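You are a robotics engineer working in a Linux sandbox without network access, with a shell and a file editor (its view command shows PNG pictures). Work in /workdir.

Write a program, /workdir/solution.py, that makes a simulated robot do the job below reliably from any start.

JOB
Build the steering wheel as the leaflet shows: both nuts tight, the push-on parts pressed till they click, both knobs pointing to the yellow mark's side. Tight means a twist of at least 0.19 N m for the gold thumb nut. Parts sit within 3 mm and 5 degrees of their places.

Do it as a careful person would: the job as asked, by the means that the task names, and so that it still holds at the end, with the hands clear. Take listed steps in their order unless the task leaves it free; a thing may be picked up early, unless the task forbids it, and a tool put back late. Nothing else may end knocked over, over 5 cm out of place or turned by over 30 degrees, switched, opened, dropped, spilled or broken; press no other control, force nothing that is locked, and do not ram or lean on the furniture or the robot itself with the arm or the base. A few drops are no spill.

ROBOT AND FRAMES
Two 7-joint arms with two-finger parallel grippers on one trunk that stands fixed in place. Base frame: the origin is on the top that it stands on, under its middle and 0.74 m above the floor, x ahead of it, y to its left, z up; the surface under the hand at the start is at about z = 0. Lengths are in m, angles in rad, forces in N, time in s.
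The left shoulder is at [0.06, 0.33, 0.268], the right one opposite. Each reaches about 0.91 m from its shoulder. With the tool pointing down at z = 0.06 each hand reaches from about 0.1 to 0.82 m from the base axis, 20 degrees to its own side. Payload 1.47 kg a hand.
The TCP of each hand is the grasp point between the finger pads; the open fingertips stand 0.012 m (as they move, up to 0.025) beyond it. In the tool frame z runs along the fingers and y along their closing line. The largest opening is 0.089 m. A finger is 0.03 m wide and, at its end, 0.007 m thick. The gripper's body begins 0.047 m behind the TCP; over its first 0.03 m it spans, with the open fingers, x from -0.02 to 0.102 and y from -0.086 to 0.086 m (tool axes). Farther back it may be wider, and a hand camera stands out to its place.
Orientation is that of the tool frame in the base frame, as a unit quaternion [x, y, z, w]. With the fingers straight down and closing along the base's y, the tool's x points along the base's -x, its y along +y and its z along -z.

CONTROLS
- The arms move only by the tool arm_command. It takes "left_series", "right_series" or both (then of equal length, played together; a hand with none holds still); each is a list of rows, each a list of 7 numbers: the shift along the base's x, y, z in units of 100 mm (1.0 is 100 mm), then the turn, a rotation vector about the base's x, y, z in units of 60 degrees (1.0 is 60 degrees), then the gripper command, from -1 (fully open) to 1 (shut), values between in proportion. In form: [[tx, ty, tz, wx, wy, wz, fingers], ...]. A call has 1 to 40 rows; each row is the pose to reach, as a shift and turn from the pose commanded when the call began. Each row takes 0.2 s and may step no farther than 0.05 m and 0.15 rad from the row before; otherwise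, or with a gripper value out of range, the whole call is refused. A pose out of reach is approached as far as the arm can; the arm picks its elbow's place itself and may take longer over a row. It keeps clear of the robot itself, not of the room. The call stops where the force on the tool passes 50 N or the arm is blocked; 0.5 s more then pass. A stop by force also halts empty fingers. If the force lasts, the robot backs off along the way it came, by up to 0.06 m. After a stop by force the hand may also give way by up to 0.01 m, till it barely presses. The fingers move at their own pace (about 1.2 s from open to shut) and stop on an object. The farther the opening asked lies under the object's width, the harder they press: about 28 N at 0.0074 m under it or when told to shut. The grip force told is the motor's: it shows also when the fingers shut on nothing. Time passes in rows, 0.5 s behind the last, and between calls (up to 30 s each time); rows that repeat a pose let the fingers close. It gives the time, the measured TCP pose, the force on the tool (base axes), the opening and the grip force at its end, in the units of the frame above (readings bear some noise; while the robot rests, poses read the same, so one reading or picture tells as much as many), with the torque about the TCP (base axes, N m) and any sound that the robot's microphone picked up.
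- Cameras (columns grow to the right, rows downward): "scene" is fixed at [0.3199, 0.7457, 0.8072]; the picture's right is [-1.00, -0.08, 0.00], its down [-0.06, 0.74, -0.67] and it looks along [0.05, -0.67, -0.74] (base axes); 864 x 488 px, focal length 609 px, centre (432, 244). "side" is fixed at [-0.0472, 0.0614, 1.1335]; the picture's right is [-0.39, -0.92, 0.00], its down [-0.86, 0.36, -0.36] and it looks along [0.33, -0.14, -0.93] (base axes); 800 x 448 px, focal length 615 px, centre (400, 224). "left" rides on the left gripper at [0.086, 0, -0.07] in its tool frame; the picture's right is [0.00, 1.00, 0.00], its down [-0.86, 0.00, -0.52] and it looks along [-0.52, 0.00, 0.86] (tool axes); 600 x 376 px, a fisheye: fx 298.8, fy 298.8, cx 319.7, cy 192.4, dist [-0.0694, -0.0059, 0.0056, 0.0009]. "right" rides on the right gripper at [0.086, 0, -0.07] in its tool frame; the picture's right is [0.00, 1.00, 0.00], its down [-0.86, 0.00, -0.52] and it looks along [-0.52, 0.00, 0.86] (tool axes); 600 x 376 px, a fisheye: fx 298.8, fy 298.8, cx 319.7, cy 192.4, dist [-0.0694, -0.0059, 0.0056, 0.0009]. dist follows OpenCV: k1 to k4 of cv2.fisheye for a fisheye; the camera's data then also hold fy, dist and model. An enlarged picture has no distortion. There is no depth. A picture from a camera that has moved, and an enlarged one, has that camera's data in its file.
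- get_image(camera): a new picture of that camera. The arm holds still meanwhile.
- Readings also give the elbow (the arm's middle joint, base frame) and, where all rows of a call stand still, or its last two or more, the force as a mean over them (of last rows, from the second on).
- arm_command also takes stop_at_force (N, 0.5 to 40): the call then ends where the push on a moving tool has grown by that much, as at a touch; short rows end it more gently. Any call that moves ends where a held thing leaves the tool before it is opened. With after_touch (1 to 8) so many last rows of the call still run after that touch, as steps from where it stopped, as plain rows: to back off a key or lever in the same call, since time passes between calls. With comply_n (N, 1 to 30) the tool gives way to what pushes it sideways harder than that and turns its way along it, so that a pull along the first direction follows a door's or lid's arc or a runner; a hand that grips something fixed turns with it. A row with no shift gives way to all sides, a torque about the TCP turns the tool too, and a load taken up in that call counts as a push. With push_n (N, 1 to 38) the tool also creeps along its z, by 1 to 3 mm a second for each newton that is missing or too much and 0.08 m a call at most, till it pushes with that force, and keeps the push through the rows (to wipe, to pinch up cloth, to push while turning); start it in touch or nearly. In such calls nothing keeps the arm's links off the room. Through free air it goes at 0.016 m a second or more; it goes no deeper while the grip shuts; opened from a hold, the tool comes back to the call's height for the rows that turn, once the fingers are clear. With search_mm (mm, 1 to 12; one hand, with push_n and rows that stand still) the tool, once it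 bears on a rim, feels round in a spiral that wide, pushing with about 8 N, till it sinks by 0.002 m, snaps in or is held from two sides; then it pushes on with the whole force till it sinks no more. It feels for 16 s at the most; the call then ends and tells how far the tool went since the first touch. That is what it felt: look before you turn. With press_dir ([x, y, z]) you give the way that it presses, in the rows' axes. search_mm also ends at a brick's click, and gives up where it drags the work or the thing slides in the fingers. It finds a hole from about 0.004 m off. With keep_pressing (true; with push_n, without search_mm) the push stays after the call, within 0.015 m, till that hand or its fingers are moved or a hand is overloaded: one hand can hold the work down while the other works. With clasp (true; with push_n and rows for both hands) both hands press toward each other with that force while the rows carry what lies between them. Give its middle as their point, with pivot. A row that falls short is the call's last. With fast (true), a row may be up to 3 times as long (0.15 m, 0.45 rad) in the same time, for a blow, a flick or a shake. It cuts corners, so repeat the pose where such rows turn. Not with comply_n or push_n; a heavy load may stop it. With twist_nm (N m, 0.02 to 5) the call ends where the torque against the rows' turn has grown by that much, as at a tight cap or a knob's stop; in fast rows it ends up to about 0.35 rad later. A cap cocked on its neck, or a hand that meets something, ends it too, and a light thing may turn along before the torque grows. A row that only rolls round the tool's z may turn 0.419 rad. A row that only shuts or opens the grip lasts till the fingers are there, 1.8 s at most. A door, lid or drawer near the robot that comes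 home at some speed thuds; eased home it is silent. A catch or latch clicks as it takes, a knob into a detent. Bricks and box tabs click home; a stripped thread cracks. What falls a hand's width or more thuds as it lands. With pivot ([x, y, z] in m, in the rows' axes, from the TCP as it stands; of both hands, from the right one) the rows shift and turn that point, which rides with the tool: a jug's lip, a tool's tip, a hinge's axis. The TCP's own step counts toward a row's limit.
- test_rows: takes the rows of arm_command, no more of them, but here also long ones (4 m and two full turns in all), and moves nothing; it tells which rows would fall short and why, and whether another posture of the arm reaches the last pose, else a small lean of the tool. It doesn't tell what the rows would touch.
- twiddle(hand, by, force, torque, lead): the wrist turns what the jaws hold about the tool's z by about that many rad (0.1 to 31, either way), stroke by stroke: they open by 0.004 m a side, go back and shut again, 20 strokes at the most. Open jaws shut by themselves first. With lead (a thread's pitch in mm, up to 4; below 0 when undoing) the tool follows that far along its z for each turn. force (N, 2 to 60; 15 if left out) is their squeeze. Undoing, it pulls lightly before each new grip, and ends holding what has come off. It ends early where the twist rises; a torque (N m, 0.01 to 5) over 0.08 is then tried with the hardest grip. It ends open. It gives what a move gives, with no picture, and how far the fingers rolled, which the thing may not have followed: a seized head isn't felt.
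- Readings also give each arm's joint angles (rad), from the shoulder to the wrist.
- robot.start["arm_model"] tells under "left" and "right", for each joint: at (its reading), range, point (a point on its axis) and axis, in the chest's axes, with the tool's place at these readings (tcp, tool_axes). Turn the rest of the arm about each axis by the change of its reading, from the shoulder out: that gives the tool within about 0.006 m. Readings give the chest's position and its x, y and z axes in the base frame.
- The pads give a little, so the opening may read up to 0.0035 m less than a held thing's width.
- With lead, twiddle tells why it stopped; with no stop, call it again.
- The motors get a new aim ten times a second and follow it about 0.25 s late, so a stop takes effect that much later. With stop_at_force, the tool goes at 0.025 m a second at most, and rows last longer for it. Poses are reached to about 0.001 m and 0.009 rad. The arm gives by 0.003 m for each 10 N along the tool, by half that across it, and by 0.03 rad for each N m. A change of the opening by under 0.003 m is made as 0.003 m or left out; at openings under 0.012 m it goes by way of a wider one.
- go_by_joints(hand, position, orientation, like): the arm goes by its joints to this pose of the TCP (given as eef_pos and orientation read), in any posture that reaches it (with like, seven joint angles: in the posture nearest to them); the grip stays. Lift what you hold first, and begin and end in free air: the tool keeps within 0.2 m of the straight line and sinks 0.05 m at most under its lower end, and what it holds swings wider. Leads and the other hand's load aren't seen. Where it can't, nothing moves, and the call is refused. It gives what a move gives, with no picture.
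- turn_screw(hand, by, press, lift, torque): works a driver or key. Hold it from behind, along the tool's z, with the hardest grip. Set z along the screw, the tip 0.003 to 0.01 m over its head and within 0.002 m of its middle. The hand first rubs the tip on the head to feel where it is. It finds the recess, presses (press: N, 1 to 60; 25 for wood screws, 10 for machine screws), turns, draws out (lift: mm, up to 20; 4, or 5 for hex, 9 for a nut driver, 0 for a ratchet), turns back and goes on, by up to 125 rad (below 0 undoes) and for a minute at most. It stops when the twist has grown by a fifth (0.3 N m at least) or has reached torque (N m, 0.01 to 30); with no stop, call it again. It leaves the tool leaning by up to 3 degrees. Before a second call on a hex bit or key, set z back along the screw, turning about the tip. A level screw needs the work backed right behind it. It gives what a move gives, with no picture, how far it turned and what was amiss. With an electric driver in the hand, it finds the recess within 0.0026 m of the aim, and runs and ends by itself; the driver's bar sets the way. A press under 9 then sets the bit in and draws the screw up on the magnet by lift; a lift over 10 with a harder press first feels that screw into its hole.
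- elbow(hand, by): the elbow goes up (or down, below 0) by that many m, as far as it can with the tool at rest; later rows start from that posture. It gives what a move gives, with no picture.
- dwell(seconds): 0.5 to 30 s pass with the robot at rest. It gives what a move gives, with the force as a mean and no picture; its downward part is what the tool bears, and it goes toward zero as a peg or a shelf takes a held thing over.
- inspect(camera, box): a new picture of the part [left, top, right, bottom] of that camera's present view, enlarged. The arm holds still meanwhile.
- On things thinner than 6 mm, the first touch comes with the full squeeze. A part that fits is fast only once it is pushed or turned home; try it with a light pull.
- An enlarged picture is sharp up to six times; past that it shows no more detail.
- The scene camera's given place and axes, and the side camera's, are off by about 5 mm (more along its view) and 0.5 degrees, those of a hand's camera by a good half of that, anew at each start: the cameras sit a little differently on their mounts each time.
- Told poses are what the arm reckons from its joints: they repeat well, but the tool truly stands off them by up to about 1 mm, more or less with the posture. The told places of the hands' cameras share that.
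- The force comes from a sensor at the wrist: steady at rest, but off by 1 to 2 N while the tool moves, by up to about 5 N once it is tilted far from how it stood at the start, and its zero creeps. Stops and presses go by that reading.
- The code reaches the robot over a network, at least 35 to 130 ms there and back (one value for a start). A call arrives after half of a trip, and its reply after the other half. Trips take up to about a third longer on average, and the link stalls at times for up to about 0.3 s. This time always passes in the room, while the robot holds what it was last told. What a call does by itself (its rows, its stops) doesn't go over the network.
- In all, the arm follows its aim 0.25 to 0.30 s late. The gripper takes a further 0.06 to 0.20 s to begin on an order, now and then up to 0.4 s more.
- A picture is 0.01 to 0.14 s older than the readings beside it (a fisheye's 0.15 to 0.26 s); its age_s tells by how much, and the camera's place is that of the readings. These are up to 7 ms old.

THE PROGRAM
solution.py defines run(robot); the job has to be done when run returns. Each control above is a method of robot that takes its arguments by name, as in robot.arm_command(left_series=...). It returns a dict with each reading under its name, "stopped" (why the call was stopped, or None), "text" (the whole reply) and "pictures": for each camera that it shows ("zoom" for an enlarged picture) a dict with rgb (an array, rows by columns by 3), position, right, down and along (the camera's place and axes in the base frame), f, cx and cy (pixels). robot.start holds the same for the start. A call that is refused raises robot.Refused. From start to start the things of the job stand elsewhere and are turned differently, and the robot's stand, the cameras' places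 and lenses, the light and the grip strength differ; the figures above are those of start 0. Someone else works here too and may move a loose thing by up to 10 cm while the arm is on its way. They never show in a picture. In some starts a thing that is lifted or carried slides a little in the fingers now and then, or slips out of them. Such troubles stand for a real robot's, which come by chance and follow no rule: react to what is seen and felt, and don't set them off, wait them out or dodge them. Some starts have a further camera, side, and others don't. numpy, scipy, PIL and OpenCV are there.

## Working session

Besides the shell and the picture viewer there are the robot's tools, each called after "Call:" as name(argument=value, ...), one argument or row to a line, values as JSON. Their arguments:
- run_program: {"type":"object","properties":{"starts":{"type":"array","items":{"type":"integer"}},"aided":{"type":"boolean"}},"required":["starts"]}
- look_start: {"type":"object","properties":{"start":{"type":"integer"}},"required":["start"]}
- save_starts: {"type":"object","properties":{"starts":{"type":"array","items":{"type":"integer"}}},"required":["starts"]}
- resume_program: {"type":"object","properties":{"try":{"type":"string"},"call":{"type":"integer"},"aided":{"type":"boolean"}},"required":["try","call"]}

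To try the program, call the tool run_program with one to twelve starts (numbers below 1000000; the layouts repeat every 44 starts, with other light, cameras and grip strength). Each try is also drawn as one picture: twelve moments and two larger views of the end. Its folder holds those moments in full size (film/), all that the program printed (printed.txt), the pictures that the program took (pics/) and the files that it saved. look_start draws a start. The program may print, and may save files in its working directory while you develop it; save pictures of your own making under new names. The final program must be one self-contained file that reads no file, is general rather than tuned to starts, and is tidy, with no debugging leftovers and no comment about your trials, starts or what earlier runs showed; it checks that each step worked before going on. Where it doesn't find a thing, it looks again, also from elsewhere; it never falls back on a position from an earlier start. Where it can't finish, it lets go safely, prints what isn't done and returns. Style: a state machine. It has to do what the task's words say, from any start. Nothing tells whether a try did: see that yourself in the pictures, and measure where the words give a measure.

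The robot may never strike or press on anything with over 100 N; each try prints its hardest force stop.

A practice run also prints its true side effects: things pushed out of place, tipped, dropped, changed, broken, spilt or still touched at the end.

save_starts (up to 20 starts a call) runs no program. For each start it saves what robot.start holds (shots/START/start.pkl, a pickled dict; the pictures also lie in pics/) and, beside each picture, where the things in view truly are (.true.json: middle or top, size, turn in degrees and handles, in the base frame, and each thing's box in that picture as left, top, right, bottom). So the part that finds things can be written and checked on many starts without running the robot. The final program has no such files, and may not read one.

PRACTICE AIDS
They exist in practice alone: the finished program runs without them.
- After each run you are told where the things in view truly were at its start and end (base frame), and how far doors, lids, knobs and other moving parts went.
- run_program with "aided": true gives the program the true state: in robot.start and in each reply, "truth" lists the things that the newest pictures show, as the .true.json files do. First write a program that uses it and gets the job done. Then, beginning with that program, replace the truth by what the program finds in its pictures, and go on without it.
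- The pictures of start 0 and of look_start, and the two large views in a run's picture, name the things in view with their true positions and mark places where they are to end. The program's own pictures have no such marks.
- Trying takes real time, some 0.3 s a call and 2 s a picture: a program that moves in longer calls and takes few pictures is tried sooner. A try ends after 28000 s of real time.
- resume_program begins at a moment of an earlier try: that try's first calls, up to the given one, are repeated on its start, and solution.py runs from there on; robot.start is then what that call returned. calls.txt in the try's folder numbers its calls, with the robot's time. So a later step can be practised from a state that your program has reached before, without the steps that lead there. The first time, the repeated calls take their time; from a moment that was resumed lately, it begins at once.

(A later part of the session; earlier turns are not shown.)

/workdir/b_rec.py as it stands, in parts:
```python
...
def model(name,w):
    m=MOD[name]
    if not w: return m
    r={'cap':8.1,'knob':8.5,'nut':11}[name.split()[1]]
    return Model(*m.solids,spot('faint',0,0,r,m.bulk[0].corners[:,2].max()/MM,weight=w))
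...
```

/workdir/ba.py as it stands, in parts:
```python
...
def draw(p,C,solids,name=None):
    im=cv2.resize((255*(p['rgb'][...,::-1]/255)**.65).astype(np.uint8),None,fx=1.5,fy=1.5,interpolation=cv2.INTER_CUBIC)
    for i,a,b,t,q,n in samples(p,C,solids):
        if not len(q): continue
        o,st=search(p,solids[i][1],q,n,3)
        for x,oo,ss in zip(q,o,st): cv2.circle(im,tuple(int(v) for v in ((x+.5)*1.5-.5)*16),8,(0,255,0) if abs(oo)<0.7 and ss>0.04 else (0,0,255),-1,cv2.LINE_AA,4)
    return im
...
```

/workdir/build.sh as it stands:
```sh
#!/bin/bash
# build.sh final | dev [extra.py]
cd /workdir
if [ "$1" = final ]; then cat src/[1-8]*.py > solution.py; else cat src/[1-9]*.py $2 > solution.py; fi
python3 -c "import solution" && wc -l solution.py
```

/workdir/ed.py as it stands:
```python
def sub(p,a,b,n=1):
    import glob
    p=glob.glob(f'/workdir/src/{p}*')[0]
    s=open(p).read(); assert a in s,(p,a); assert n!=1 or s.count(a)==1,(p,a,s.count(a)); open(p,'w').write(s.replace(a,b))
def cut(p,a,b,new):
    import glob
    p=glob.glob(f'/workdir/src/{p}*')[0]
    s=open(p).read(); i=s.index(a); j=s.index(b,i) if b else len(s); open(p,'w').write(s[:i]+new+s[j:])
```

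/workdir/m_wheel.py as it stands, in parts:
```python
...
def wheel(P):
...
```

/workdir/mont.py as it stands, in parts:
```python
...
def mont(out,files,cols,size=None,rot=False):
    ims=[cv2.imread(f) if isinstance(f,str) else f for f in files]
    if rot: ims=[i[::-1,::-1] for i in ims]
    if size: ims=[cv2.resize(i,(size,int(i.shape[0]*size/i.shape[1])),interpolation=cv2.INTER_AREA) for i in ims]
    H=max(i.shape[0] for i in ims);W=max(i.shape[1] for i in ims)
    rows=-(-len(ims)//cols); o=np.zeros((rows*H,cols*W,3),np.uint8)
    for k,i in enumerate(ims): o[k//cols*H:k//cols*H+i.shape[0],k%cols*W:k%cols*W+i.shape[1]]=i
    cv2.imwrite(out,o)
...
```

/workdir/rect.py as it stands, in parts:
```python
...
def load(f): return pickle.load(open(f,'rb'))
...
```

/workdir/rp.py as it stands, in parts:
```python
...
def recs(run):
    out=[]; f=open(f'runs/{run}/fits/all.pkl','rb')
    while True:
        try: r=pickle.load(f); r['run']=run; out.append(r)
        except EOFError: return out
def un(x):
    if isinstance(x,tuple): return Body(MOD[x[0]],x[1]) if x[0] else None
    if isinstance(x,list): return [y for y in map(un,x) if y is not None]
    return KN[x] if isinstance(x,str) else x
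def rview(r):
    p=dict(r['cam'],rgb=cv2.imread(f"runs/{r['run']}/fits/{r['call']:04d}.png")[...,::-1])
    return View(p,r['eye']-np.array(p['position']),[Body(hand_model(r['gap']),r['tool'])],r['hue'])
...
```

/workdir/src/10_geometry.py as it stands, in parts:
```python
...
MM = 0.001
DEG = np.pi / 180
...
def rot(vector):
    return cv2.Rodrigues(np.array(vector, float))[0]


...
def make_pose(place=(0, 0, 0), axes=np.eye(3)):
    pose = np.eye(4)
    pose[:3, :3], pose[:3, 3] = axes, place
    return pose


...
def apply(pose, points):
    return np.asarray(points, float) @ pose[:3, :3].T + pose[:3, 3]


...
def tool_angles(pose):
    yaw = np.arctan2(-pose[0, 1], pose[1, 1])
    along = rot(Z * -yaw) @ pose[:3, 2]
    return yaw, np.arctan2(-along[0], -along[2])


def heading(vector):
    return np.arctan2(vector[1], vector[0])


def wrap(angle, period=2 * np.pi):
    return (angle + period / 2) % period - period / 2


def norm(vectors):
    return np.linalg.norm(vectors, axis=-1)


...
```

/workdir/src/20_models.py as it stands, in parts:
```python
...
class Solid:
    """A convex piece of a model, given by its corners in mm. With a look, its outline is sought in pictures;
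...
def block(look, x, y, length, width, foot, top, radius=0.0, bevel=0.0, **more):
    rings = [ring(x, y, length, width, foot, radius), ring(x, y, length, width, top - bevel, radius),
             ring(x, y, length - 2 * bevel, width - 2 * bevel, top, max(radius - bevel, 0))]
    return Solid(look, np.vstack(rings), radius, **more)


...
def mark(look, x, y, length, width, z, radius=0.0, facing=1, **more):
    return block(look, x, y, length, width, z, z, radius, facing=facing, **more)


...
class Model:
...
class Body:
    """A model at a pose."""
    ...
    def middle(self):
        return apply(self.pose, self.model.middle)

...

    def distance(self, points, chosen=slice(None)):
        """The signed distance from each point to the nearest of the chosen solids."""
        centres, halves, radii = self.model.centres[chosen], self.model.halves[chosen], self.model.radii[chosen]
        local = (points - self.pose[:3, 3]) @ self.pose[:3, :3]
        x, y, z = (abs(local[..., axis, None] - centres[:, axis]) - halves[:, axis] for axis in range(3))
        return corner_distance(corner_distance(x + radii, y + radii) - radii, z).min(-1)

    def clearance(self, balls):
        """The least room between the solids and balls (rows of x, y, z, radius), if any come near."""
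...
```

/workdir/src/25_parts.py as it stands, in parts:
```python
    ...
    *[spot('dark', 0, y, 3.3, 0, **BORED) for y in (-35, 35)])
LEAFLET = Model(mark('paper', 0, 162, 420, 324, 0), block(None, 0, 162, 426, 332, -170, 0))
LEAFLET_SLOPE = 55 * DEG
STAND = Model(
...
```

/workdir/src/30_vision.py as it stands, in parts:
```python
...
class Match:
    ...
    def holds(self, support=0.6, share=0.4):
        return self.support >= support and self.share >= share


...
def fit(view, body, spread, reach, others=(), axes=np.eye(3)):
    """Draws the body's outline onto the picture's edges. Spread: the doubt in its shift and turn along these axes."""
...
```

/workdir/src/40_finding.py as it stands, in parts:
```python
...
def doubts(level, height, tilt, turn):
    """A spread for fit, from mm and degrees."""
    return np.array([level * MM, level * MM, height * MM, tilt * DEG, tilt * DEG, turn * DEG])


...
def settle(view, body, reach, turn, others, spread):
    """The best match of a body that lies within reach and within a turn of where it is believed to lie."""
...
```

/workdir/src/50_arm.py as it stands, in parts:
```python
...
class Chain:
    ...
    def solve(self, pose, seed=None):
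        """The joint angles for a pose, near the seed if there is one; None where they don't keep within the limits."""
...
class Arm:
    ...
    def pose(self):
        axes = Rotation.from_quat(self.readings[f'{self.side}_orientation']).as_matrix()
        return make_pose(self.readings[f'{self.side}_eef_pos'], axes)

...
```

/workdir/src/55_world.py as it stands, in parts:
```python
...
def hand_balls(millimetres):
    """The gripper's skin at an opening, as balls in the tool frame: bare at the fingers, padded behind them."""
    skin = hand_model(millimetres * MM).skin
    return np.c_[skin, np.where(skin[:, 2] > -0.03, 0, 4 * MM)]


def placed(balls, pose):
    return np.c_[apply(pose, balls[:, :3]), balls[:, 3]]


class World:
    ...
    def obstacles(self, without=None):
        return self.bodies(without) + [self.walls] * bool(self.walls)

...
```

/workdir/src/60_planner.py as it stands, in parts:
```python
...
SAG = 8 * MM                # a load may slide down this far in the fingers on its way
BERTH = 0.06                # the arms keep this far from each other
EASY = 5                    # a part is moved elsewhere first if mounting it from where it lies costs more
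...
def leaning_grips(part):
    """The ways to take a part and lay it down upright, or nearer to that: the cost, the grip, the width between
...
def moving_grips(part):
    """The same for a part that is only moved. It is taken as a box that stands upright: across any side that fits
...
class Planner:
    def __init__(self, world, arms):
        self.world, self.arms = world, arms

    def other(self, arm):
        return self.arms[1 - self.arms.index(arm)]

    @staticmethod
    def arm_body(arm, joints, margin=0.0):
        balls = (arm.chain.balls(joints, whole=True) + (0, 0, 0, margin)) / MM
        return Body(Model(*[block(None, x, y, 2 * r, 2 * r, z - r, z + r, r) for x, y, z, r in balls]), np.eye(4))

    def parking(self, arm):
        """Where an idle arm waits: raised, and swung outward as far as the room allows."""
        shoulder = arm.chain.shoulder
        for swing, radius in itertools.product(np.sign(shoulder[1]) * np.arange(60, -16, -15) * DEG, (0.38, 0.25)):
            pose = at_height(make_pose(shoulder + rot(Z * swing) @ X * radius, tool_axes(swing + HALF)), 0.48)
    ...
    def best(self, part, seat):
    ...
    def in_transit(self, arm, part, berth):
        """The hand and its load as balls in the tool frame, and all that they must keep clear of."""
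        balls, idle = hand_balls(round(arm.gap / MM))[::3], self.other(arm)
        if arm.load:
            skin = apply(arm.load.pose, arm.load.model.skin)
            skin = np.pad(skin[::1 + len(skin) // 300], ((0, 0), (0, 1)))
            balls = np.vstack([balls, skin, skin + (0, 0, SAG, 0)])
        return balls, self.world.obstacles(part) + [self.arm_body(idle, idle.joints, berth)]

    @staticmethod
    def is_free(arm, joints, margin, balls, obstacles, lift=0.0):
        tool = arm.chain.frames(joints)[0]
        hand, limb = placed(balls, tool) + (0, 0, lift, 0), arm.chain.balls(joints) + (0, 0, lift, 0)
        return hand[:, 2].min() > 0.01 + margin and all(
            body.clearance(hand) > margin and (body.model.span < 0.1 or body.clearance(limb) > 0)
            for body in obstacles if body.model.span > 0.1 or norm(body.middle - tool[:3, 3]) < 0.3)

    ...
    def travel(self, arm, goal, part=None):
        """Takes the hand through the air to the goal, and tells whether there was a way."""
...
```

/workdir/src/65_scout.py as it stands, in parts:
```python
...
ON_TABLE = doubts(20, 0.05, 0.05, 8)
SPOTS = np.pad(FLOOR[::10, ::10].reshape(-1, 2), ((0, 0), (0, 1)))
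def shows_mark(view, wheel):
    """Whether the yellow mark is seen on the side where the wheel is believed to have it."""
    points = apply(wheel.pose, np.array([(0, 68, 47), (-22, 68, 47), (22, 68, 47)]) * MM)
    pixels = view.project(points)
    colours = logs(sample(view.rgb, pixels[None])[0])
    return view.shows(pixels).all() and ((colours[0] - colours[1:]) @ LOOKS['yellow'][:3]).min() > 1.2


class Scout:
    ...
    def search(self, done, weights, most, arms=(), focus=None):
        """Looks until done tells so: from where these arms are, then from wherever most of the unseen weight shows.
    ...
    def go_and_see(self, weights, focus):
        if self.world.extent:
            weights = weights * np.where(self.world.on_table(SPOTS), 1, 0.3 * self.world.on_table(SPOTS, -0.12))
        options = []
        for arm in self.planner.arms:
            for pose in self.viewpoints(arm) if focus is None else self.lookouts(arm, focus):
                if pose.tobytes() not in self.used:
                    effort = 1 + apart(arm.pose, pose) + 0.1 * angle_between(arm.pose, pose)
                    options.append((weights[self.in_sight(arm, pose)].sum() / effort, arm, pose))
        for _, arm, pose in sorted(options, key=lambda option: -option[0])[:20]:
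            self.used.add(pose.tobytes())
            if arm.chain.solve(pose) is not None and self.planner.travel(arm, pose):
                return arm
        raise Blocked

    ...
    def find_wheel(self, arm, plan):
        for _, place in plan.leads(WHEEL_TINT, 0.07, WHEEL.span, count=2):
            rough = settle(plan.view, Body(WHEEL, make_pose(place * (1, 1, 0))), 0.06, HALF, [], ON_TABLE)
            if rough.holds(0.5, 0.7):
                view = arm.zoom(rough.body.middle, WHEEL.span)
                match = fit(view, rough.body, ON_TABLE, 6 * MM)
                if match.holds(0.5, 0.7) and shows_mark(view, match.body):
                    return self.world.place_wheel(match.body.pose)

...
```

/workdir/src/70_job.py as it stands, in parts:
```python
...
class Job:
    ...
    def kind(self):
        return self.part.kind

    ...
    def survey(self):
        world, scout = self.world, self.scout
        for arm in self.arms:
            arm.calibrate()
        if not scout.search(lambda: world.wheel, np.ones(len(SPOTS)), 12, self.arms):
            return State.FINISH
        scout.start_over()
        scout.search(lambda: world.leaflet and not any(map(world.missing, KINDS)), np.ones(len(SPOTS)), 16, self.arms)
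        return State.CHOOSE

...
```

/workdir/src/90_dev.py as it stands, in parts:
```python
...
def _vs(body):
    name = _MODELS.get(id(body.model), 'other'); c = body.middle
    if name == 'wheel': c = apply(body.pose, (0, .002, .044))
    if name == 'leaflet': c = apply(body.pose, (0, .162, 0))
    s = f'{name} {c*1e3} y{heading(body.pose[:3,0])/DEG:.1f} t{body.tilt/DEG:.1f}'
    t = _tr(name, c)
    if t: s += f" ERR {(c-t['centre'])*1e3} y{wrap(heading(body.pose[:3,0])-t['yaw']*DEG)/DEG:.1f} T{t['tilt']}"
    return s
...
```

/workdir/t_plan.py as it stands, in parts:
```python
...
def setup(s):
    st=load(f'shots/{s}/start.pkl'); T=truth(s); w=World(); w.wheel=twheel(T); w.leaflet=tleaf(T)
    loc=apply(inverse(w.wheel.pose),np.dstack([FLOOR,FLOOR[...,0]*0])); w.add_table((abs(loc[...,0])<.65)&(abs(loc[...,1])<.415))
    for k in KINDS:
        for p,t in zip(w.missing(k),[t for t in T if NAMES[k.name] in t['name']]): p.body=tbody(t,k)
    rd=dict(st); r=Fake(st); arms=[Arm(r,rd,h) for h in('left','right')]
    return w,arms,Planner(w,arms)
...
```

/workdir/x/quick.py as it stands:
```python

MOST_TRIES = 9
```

View /workdir/v/a.png

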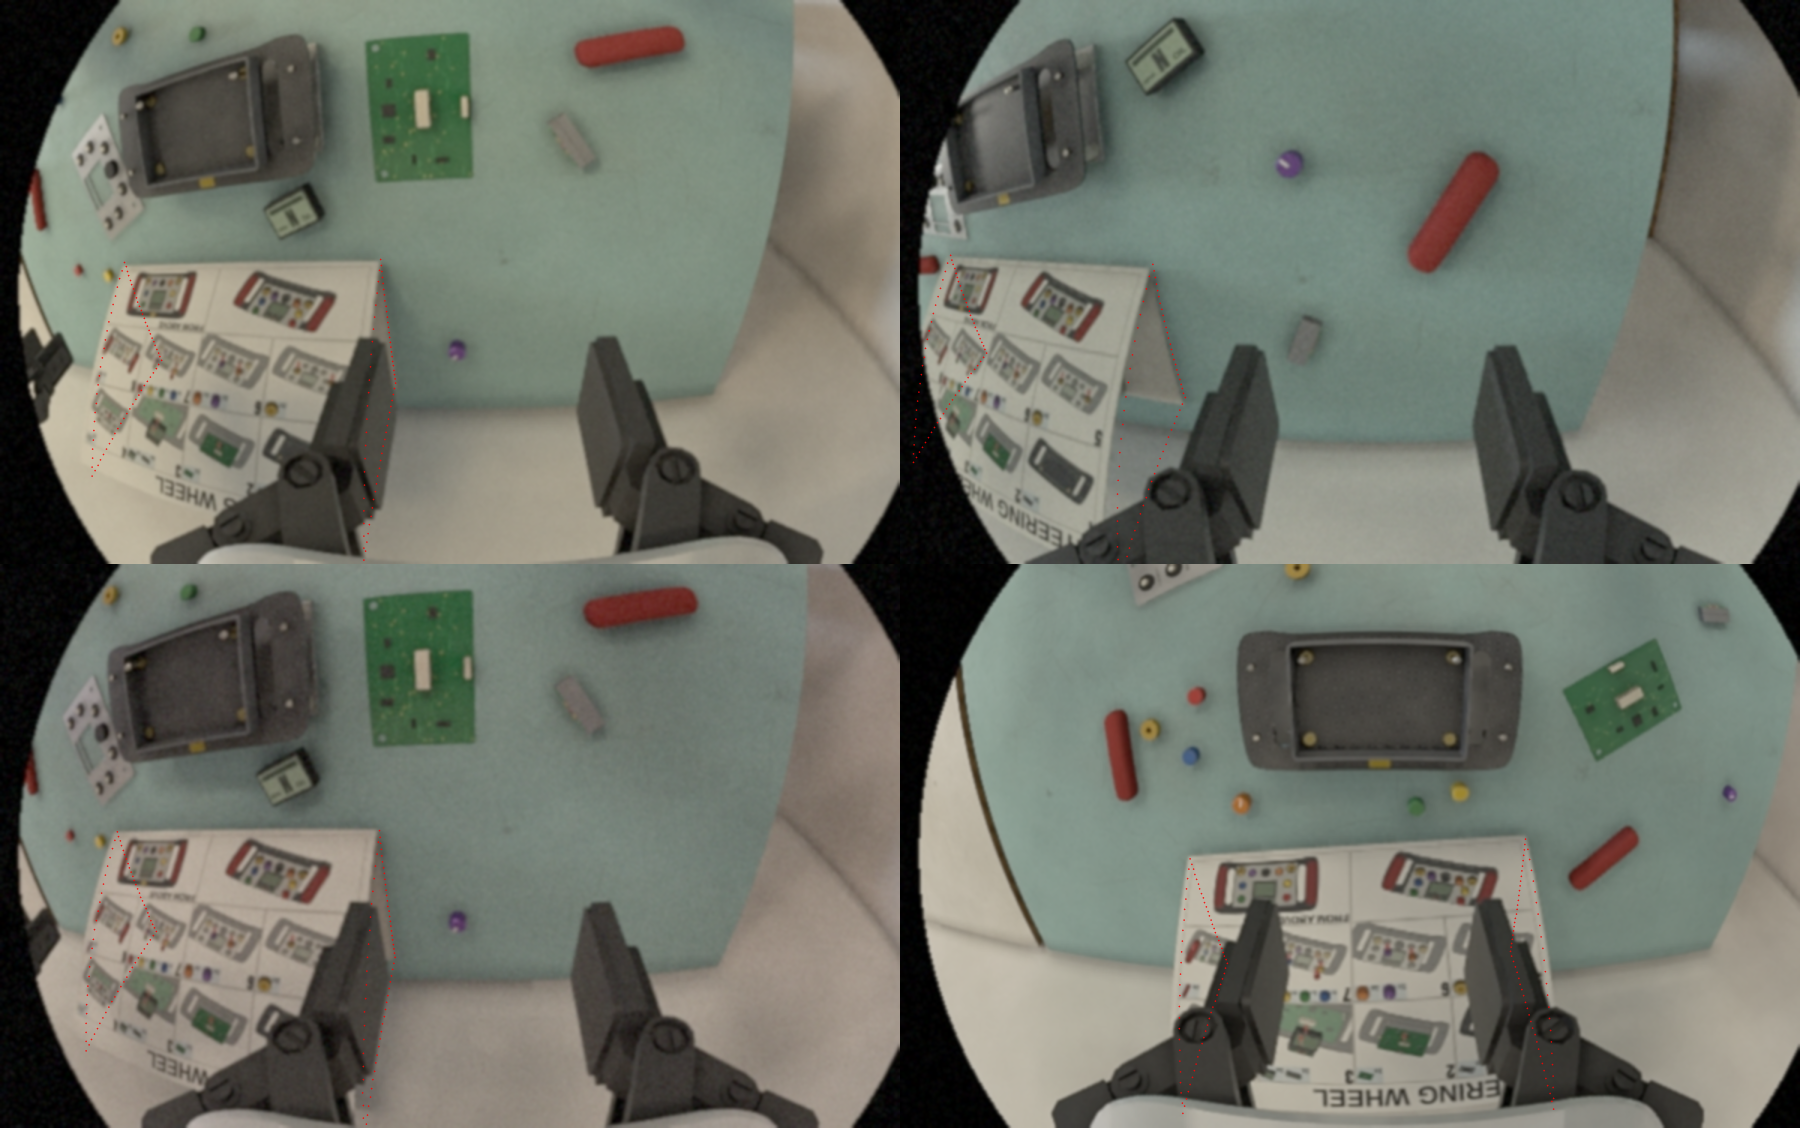

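```bash
cd /workdir && cat > t_leaf2.py <<'E'
from rp import *
import os
V=[]
for run in sorted(os.listdir('runs')):
    if run[:3] not in('033','034','035'): continue
    seen=set()
    for r in recs(run):
        if r['result'][0]=='leaflet' and r['call'] not in seen and r['state']=='SURVEY':
            t=[t for t in r['truth'] if 'leaflet' in t['name']]
            if t: V.append((run,r,t[0])); seen.add(r['call'])
pickle.dump(V,open('leafviews.pkl','wb'))
print(len(V))
views=[rview(r) for _,r,_ in V[::2]]
def body(t,slope,length,front=96.5):
    R=rot(Z*t['yaw']*DEG); m=Model(mark('paper',0,length/2,420,length,0),block(None,0,length/2,400,length-20,-3,-1))
    return Body(m,make_pose(np.array([*t['centre'][:2],0])-R@Y*front*MM,R@rot(X*slope*DEG)))
for slope in (55,58,60,61,62,63,64,65,67):
    L=265/np.sin(slope*DEG); ms=[fit(v,body(t,slope,L),doubts(4,.05,.05,.5),4*MM) for v,(_,r,t) in zip(views,V[::2])]
    print(slope,round(L),'ev',sum(m.evidence for m in ms if m.share>.3).round(2),'su',np.mean([m.support for m in ms if m.share>.3]).round(3))
out=[]
for i in (0,9,20,33):
    out.append(draw(views[i],[body(V[::2][i][2],62,300)],(),1.5))
mont('v/a.png',out,2)
E
python3 t_leaf2.py
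```

```text
124
55 324 ev 13.81 su 0.686
58 312 ev 16.17 su 0.722
60 306 ev 17.88 su 0.743
61 303 ev 20.05 su 0.767
62 300 ev 21.45 su 0.787
63 297 ev 20.24 su 0.771
64 295 ev 17.57 su 0.738
65 292 ev 15.55 su 0.712
67 288 ev 11.8 su 0.663
```

View /workdir/v/a.png

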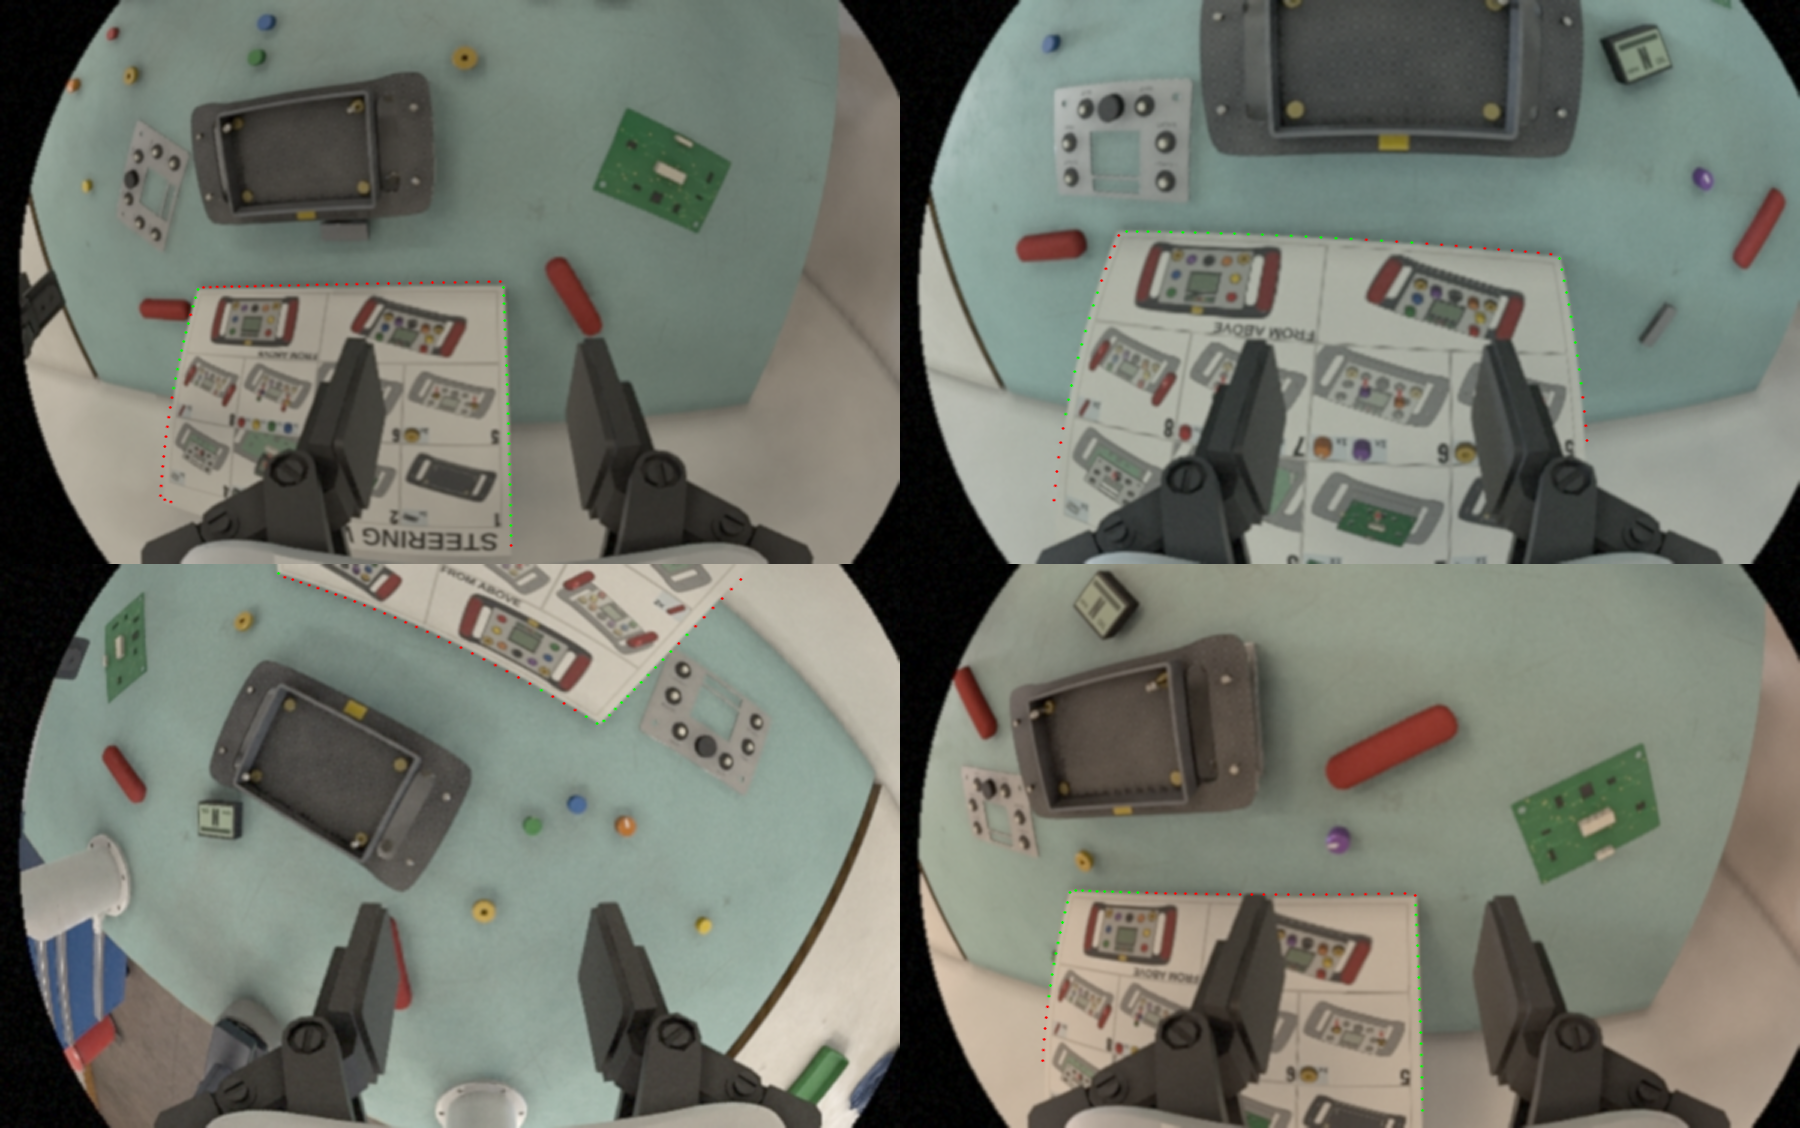

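```bash
cd /workdir && cat > t_leaf3.py <<'E'
from rp import *
V=pickle.load(open('leafviews.pkl','rb'))
sl=62*DEG
M={'sheet':Model(mark('paper',0,150,420,300,0),block(None,0,150,426,306,-170,0)),
   'wedge':Model(Solid('paper',[(x,y,z) for x in(-210,210) for y,z in((0,0),(300,0),(91,-170))]))}
name=sys.argv[1]; m=M[name]; best={}
for run,r,t in V:
    v=rview(r); g=un(r['args']); g0=g[0]
    guess=Body(m,make_pose(g0.pose[:3,3],rot(Z*heading(g0.pose[:3,0]))@rot(X*sl)))
    a=settle(v,guess,0.16,15*DEG,g[3],ON_TABLE)
    R=rot(Z*t['yaw']*DEG); e=(a.body.pose[:3,3]-(np.array([*t['centre'][:2],0])-R@Y*.0965))@R*1e3
    if a.holds(.5,.4) and a.evidence>best.get(run,(0,))[0]: best[run]=(a.evidence,a.support,a.share,e[0],e[1],wrap(heading(a.body.pose[:3,0])-t['yaw']*DEG)/DEG)
B=np.array(list(best.values())); print(name,len(best),'of',len({r for r,_,_ in V}),'mean',B.mean(0),'sd',B.std(0),'min',B.min(0),'max',B.max(0))
print({k:np.round(v[3:],1).tolist() for k,v in best.items() if max(abs(v[3]),abs(v[4]))>6})
E
(python3 t_leaf3.py sheet & python3 t_leaf3.py wedge; wait)
```

```text
wedge 31 of 31 mean [ 0.5   0.81  0.57  0.19  1.34 -0.13] sd [0.13 0.09 0.09 1.8  2.29 0.22] min [ 0.23  0.63  0.41 -3.05 -4.19 -0.5 ] max [0.74 0.99 0.73 5.39 6.78 0.22]
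{'035_start69': [0.9, 6.8, 0.1]}
sheet 31 of 31 mean [ 0.55  0.83  0.6  -0.1   1.56 -0.12] sd [0.09 0.08 0.11 1.6  2.43 0.25] min [ 0.37  0.72  0.41 -2.93 -4.19 -0.52] max [0.74 0.99 0.83 4.93 6.78 0.43]
{'035_start69': [0.9, 6.8, 0.1]}
```

```bash
cd /workdir && rm -rf src_bak4 && cp -r src src_bak4 && python3 - <<'E'
from ed import *
sub('25',"""LEAFLET = Model(mark('paper', 0, 162, 420, 324, 0), block(None, 0, 162, 426, 332, -170, 0))
LEAFLET_SLOPE = 55 * DEG""","""LEAFLET = Model(mark('paper', 0, 150, 420, 300, 0), block(None, 0, 150, 428, 308, -170, 3))
LEAFLET_SLOPE = 62 * DEG""")
sub('60',"""        return balls, self.world.obstacles(part) + [self.arm_body(idle, idle.joints, berth)]
""","""        obstacles = self.world.obstacles(part) + [self.arm_body(idle, idle.joints, berth)]
        return balls, obstacles + ([self.world.leaflet.padded(berth / 2)] if self.world.leaflet else [])
""")
sub('60',"""BERTH = 0.06                # the arms keep this far from each other""","""BERTH = 0.06                # the arms keep this far from each other, and half as far from the leaflet""")
sub('20',"""    def distance(self, points, chosen=slice(None)):""","""    def padded(self, margin):
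        \"\"\"A box round the body, with a margin.\"\"\"
        (x, y, _), low, high = self.model.middle / MM, (self.model.low - margin) / MM, (self.model.high + margin) / MM
        return replace(self, model=Model(block(None, x, y, *(high - low)[:2], low[2], high[2])))

    def distance(self, points, chosen=slice(None)):""")
sub('65',"""            if arm.chain.solve(pose) is not None and self.planner.travel(arm, pose):""","""            if self.planner.has_room(arm, pose) and self.planner.travel(arm, pose):""")
sub('60',"""    @staticmethod
    def sweep(first, last):""","""    def has_room(self, arm, pose):
        \"\"\"Whether the empty hand can hover at this pose.\"\"\"
        joints = arm.chain.solve(pose)
        return joints is not None and self.is_free(arm, joints, 10 * MM, *self.in_transit(arm, None, BERTH / 2))

    @staticmethod
    def sweep(first, last):""")
sub('65',"""            if rough.holds(0.5, 0.7):""","""            if rough.holds(0.5, 0.45):""")
sub('65',"""                if match.holds(0.5, 0.7) and shows_mark(view, match.body):""","""                if match.holds(0.5, 0.5) and shows_mark(view, match.body):""")
sub('70',"""        if not scout.search(lambda: world.wheel, np.ones(len(SPOTS)), 12, self.arms):""","""        ahead = np.exp(-(norm(SPOTS - X * 0.35) / 0.3) ** 2)
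        if not scout.search(lambda: world.wheel, ahead, 20, self.arms):""")
E
sed -i 's/(0, .162, 0))/(0, .150, 0)) + rot(Z * heading(body.pose[:3, 0])) @ Y * .026/' src/90_dev.py
./build.sh dev x/quick.py && (timeout 550 python3 t_plan.py $(seq 0 2 32) > o1.txt 2>&1 & timeout 550 python3 t_plan.py $(seq 1 2 33) > o2.txt 2>&1; wait); cat o1.txt o2.txt | cut -c1-150
```

```text
2220 solution.py
0 20s 
   shift0 red cap [ 0.16 -0.38  0.01] r c1.4 w19 op8 d0.11 lean -30>-30 6.2s
2 13s
4 15s 
   shift0 thumb nut [ 0.14 -0.25  0.01] r c1.0 w23 op8 d0.11 lean -30>-30 6.1s 
   mount orange knob [ 0.67 -0.42  0.01] r c2.8 w20 op3 d0.62 lean -0>-0 0.5s nolow
6 5s 
   mount face plate [ 0.64 -0.3   0.01] r c2.6 w26 op8 d0.55 lean -0>-0 0.0s nolow 
   mount purple knob [0.62 0.36 0.01] l c1.5 w20 op8 d0.56 lean -0>-0 0.2s nolow
8 6s 
   shift0 light bar [0.73 0.3  0.01] l c1.7 w56 op8 d0.65 lean 60>-30 0.4s nolow 
   mount hand grip [ 0.63 -0.39  0.01] r c1.7 w28 op8 d0.58 lean -0>-0 0.0s nolow
10 14s 
   mount circuit board [0.66 0.44 0.01] l c1.3 w12 op8 d0.61 lean -0>-0 0.0s nolow
12 7s
14 12s 
   mount hand grip [0.68 0.28 0.01] l c1.7 w28 op8 d0.62 lean -0>-0 0.0s nolow
16 10s
18 9s 
   mount purple knob [0.61 0.17 0.01] l c1.5 w20 op8 d0.57 lean -0>-0 0.2s nolow
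20 5s 
   mount hand grip [0.69 0.42 0.01] l c3.2 w28 op8 d0.64 lean -0>-0 0.1s nolow
22 16s 
   mount purple knob [0.58 0.38 0.01] l c1.5 w20 op8 d0.52 lean -0>-0 0.2s nolow 
   NONE hand grip [ 0.51 -0.02  0.01] 8.3s
24 4s
26 11s 
   mount hand grip [ 0.62 -0.43  0.01] r c1.6 w28 op8 d0.57 lean -0>-0 0.0s nolow
28 23s 
   shift0 thumb nut [ 0.15 -0.36  0.01] r c2.9 w23 op8 d0.10 lean -30>-30 11.2s 
   mount orange knob [ 0.65 -0.44  0.01] r c1.4 w20 op8 d0.60 lean -0>-0 0.2s nolow
30 16s 
   mount orange knob [ 0.6  -0.38  0.01] r c1.6 w20 op8 d0.54 lean 0>-0 0.2s nolow 
   mount purple knob [0.64 0.24 0.01] l c2.4 w20 op8 d0.58 lean -0>-0 0.4s nolow
32 29s 
   mount purple knob [0.6  0.22 0.01] l c1.5 w20 op8 d0.55 lean 0>-0 0.2s nolow 
   shift0 red cap [ 0.15 -0.26  0.01] r c1.4 w19 op8 d0.12 lean -30>-30 11.2s
1 15s
3 15s
5 4s
7 9s 
   shift0 hand grip [0.07 0.18 0.01] l c1.4 w28 op8 d0.15 lean -30>-30 0.5s nolow
9 7s 
   mount orange knob [ 0.55 -0.29  0.01] r c2.0 w20 op8 d0.49 lean -0>-0 0.1s nolow
11 9s 
   mount face plate [ 0.62 -0.29  0.01] r c2.5 w26 op8 d0.56 lean -0>-0 0.0s nolow
13 6s
15 10s
17 10s 
   mount green cap [ 0.7  -0.23  0.01] r c1.7 w19 op8 d0.65 lean -0>-0 0.1s nolow
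19 10s 
   mount blue cap [ 0.64 -0.38  0.01] r c1.7 w19 op8 d0.58 lean -0>-0 0.1s nolow
21 7s 
   shift0 light bar [0.21 0.19 0.01] l c6.4 w20 op8 d0.21 lean 15>15 1.0s 
   shift0 hand grip [0.18 0.31 0.01] l c0.8 w28 op8 d0.14 lean -30>-30 0.7s nolow
23 15s 
   mount hand grip [ 0.63 -0.38  0.01] r c2.4 w28 op8 d0.57 lean -0>-0 0.1s nolow
25 11s
27 11s
29 20s 
   mount purple knob [0.59 0.18 0.01] l c1.5 w20 op8 d0.55 lean -0>-0 0.2s nolow 
   shift0 red cap [ 0.15 -0.29  0.01] r c4.5 w19 op8 d0.11 lean -30>-30 12.4s 
   mount blue cap [ 0.52 -0.55  0.01] r c1.6 w19 op8 d0.51 lean -0>-0 0.1s nolow 
   mount hand grip [ 0.59 -0.52  0.01] r c1.8 w28 op8 d0.57 lean -0>-0 0.0s nolow
31 9s 
   mount purple knob [0.58 0.34 0.01] l c1.6 w20 op8 d0.52 lean -0>-0 0.1s nolow
33 8s
```

```bash
cd /workdir && diff -r src_bak4 src | head -80; ls runs | grep -E "start(22|66)$"
```

```text
diff -r src_bak4/20_models.py src/20_models.py
108a109,113
>     def padded(self, margin):
>         """A box round the body, with a margin."""
>         (x, y, _), low, high = self.model.middle / MM, (self.model.low - margin) / MM, (self.model.high + margin) / MM
>         return replace(self, model=Model(block(None, x, y, *(high - low)[:2], low[2], high[2])))
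> 
diff -r src_bak4/25_parts.py src/25_parts.py
47,48c47,48
< LEAFLET = Model(mark('paper', 0, 162, 420, 324, 0), block(None, 0, 162, 426, 332, -170, 0))
< LEAFLET_SLOPE = 55 * DEG
---
> LEAFLET = Model(mark('paper', 0, 150, 420, 300, 0), block(None, 0, 150, 428, 308, -170, 3))
> LEAFLET_SLOPE = 62 * DEG
diff -r src_bak4/60_planner.py src/60_planner.py
8c8
< BERTH = 0.06                # the arms keep this far from each other
---
> BERTH = 0.06                # the arms keep this far from each other, and half as far from the leaflet
301c301,302
<         return balls, self.world.obstacles(part) + [self.arm_body(idle, idle.joints, berth)]
---
>         obstacles = self.world.obstacles(part) + [self.arm_body(idle, idle.joints, berth)]
>         return balls, obstacles + ([self.world.leaflet.padded(berth / 2)] if self.world.leaflet else [])
309a311,315
> 
>     def has_room(self, arm, pose):
>         """Whether the empty hand can hover at this pose."""
>         joints = arm.chain.solve(pose)
>         return joints is not None and self.is_free(arm, joints, 10 * MM, *self.in_transit(arm, None, BERTH / 2))
diff -r src_bak4/65_scout.py src/65_scout.py
88c88
<             if arm.chain.solve(pose) is not None and self.planner.travel(arm, pose):
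---
>             if self.planner.has_room(arm, pose) and self.planner.travel(arm, pose):
113c113
<             if rough.holds(0.5, 0.7):
---
>             if rough.holds(0.5, 0.45):
116c116
<                 if match.holds(0.5, 0.7) and shows_mark(view, match.body):
---
>                 if match.holds(0.5, 0.5) and shows_mark(view, match.body):
diff -r src_bak4/70_job.py src/70_job.py
48c48,49
<         if not scout.search(lambda: world.wheel, np.ones(len(SPOTS)), 12, self.arms):
---
>         ahead = np.exp(-(norm(SPOTS - X * 0.35) / 0.3) ** 2)
>         if not scout.search(lambda: world.wheel, ahead, 20, self.arms):
diff -r src_bak4/90_dev.py src/90_dev.py
19c19
<     if name == 'leaflet': c = apply(body.pose, (0, .162, 0))
---
>     if name == 'leaflet': c = apply(body.pose, (0, .150, 0)) + rot(Z * heading(body.pose[:3, 0])) @ Y * .026
029_start22
030_start22
035_start66
```

```bash
cd /workdir && cat > t_22.py <<'E'
from t_plan import *
w,arms,pl=setup(22)
print('wheel',w.wheel.middle,heading(w.wheel.pose[:3,0])/DEG,'leaf',w.leaflet.pose[:3,3],heading(w.leaflet.pose[:3,0])/DEG)
for p in w.parts:
    if p.kind.name!='hand grip': p.seat=[s for s in p.kind.seats if s not in [q.seat for q in w.parts if q.kind is p.kind]][0]; p.body=None
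G=[p for p in w.parts if p.kind.name=='hand grip']
for p in G: print(p.body.middle,heading(p.body.pose[:3,1])/DEG, 'to leaflet',w.leaflet.distance(apply(p.body.pose,p.body.model.corners)).min(),'to wheel',w.wheel.distance(apply(p.body.pose,p.body.model.corners)).min())
p=min(G,key=lambda p:abs(p.body.middle[1]))
rows=[]
for cost,grip,width,lean in [*leaning_grips(p),*moving_grips(p)]:
    P=p.body.pose@grip; b=placed(hand_balls(round(width/MM)+6),P)
    rows.append((min(w.leaflet.clearance(b),w.wheel.clearance(b))*1e3,w.leaflet.clearance(b)*1e3,w.wheel.clearance(b)*1e3,cost,*np.array(tool_angles(P))/DEG,*P[:3,3]*1e3,*b[(w.leaflet.distance(b[:,:3])-b[:,3]).argmin(),:3]*1e3))
for r in sorted(rows,reverse=True)[:10]: print(np.array(r))
E
python3 t_22.py
```

```text
wheel [ 0.38 -0.07  0.04] -90.0 leaf [0.55 0.04 0.  ] -88.0
[ 0.51 -0.02  0.01] -95.0 to leaflet 0.024996294975418054 to wheel 0.04300213714565865
[ 0.34 -0.37  0.01] 101.0 to leaflet 0.25611944792247243 to wheel 0.11177218737708433
[ -0.23  -0.23  -0.17   2.38  85.    15.   507.09  -0.1   29.4  577.49  13.98  62.15]
[ -0.23  -0.23  -0.17   2.38 -95.   -15.   507.09  -0.1   29.4  577.49  13.98  62.15]
[ -0.28   1.61  -0.28   2.83  85.   -15.   509.12  23.05  29.4  576.    -3.05  62.15]
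[ -0.28   1.61  -0.28   2.83 -95.    15.   509.12  23.05  29.4  576.    -3.05  62.15]
[ -0.36   0.7   -0.36   1.33  85.    15.   506.56  -6.18  29.4  576.61   7.92  62.1 ]
[ -0.36   0.7   -0.36   1.33 -95.   -15.   506.56  -6.18  29.4  576.61   7.92  62.1 ]
[ -0.37  -0.13  -0.37   2.7   85.    -0.   508.22  12.86  26.4  577.82  17.81  63.25]
[ -0.37  -0.13  -0.37   2.7  -95.    -0.   508.22  12.86  26.4  577.82  17.81  63.25]
[ -0.37  -0.13  -0.37   2.25  85.    -0.   508.22  12.86  26.4  577.82  17.81  63.25]
[ -0.37  -0.13  -0.37   2.25 -95.    -0.   508.22  12.86  26.4  577.82  17.81  63.25]
```

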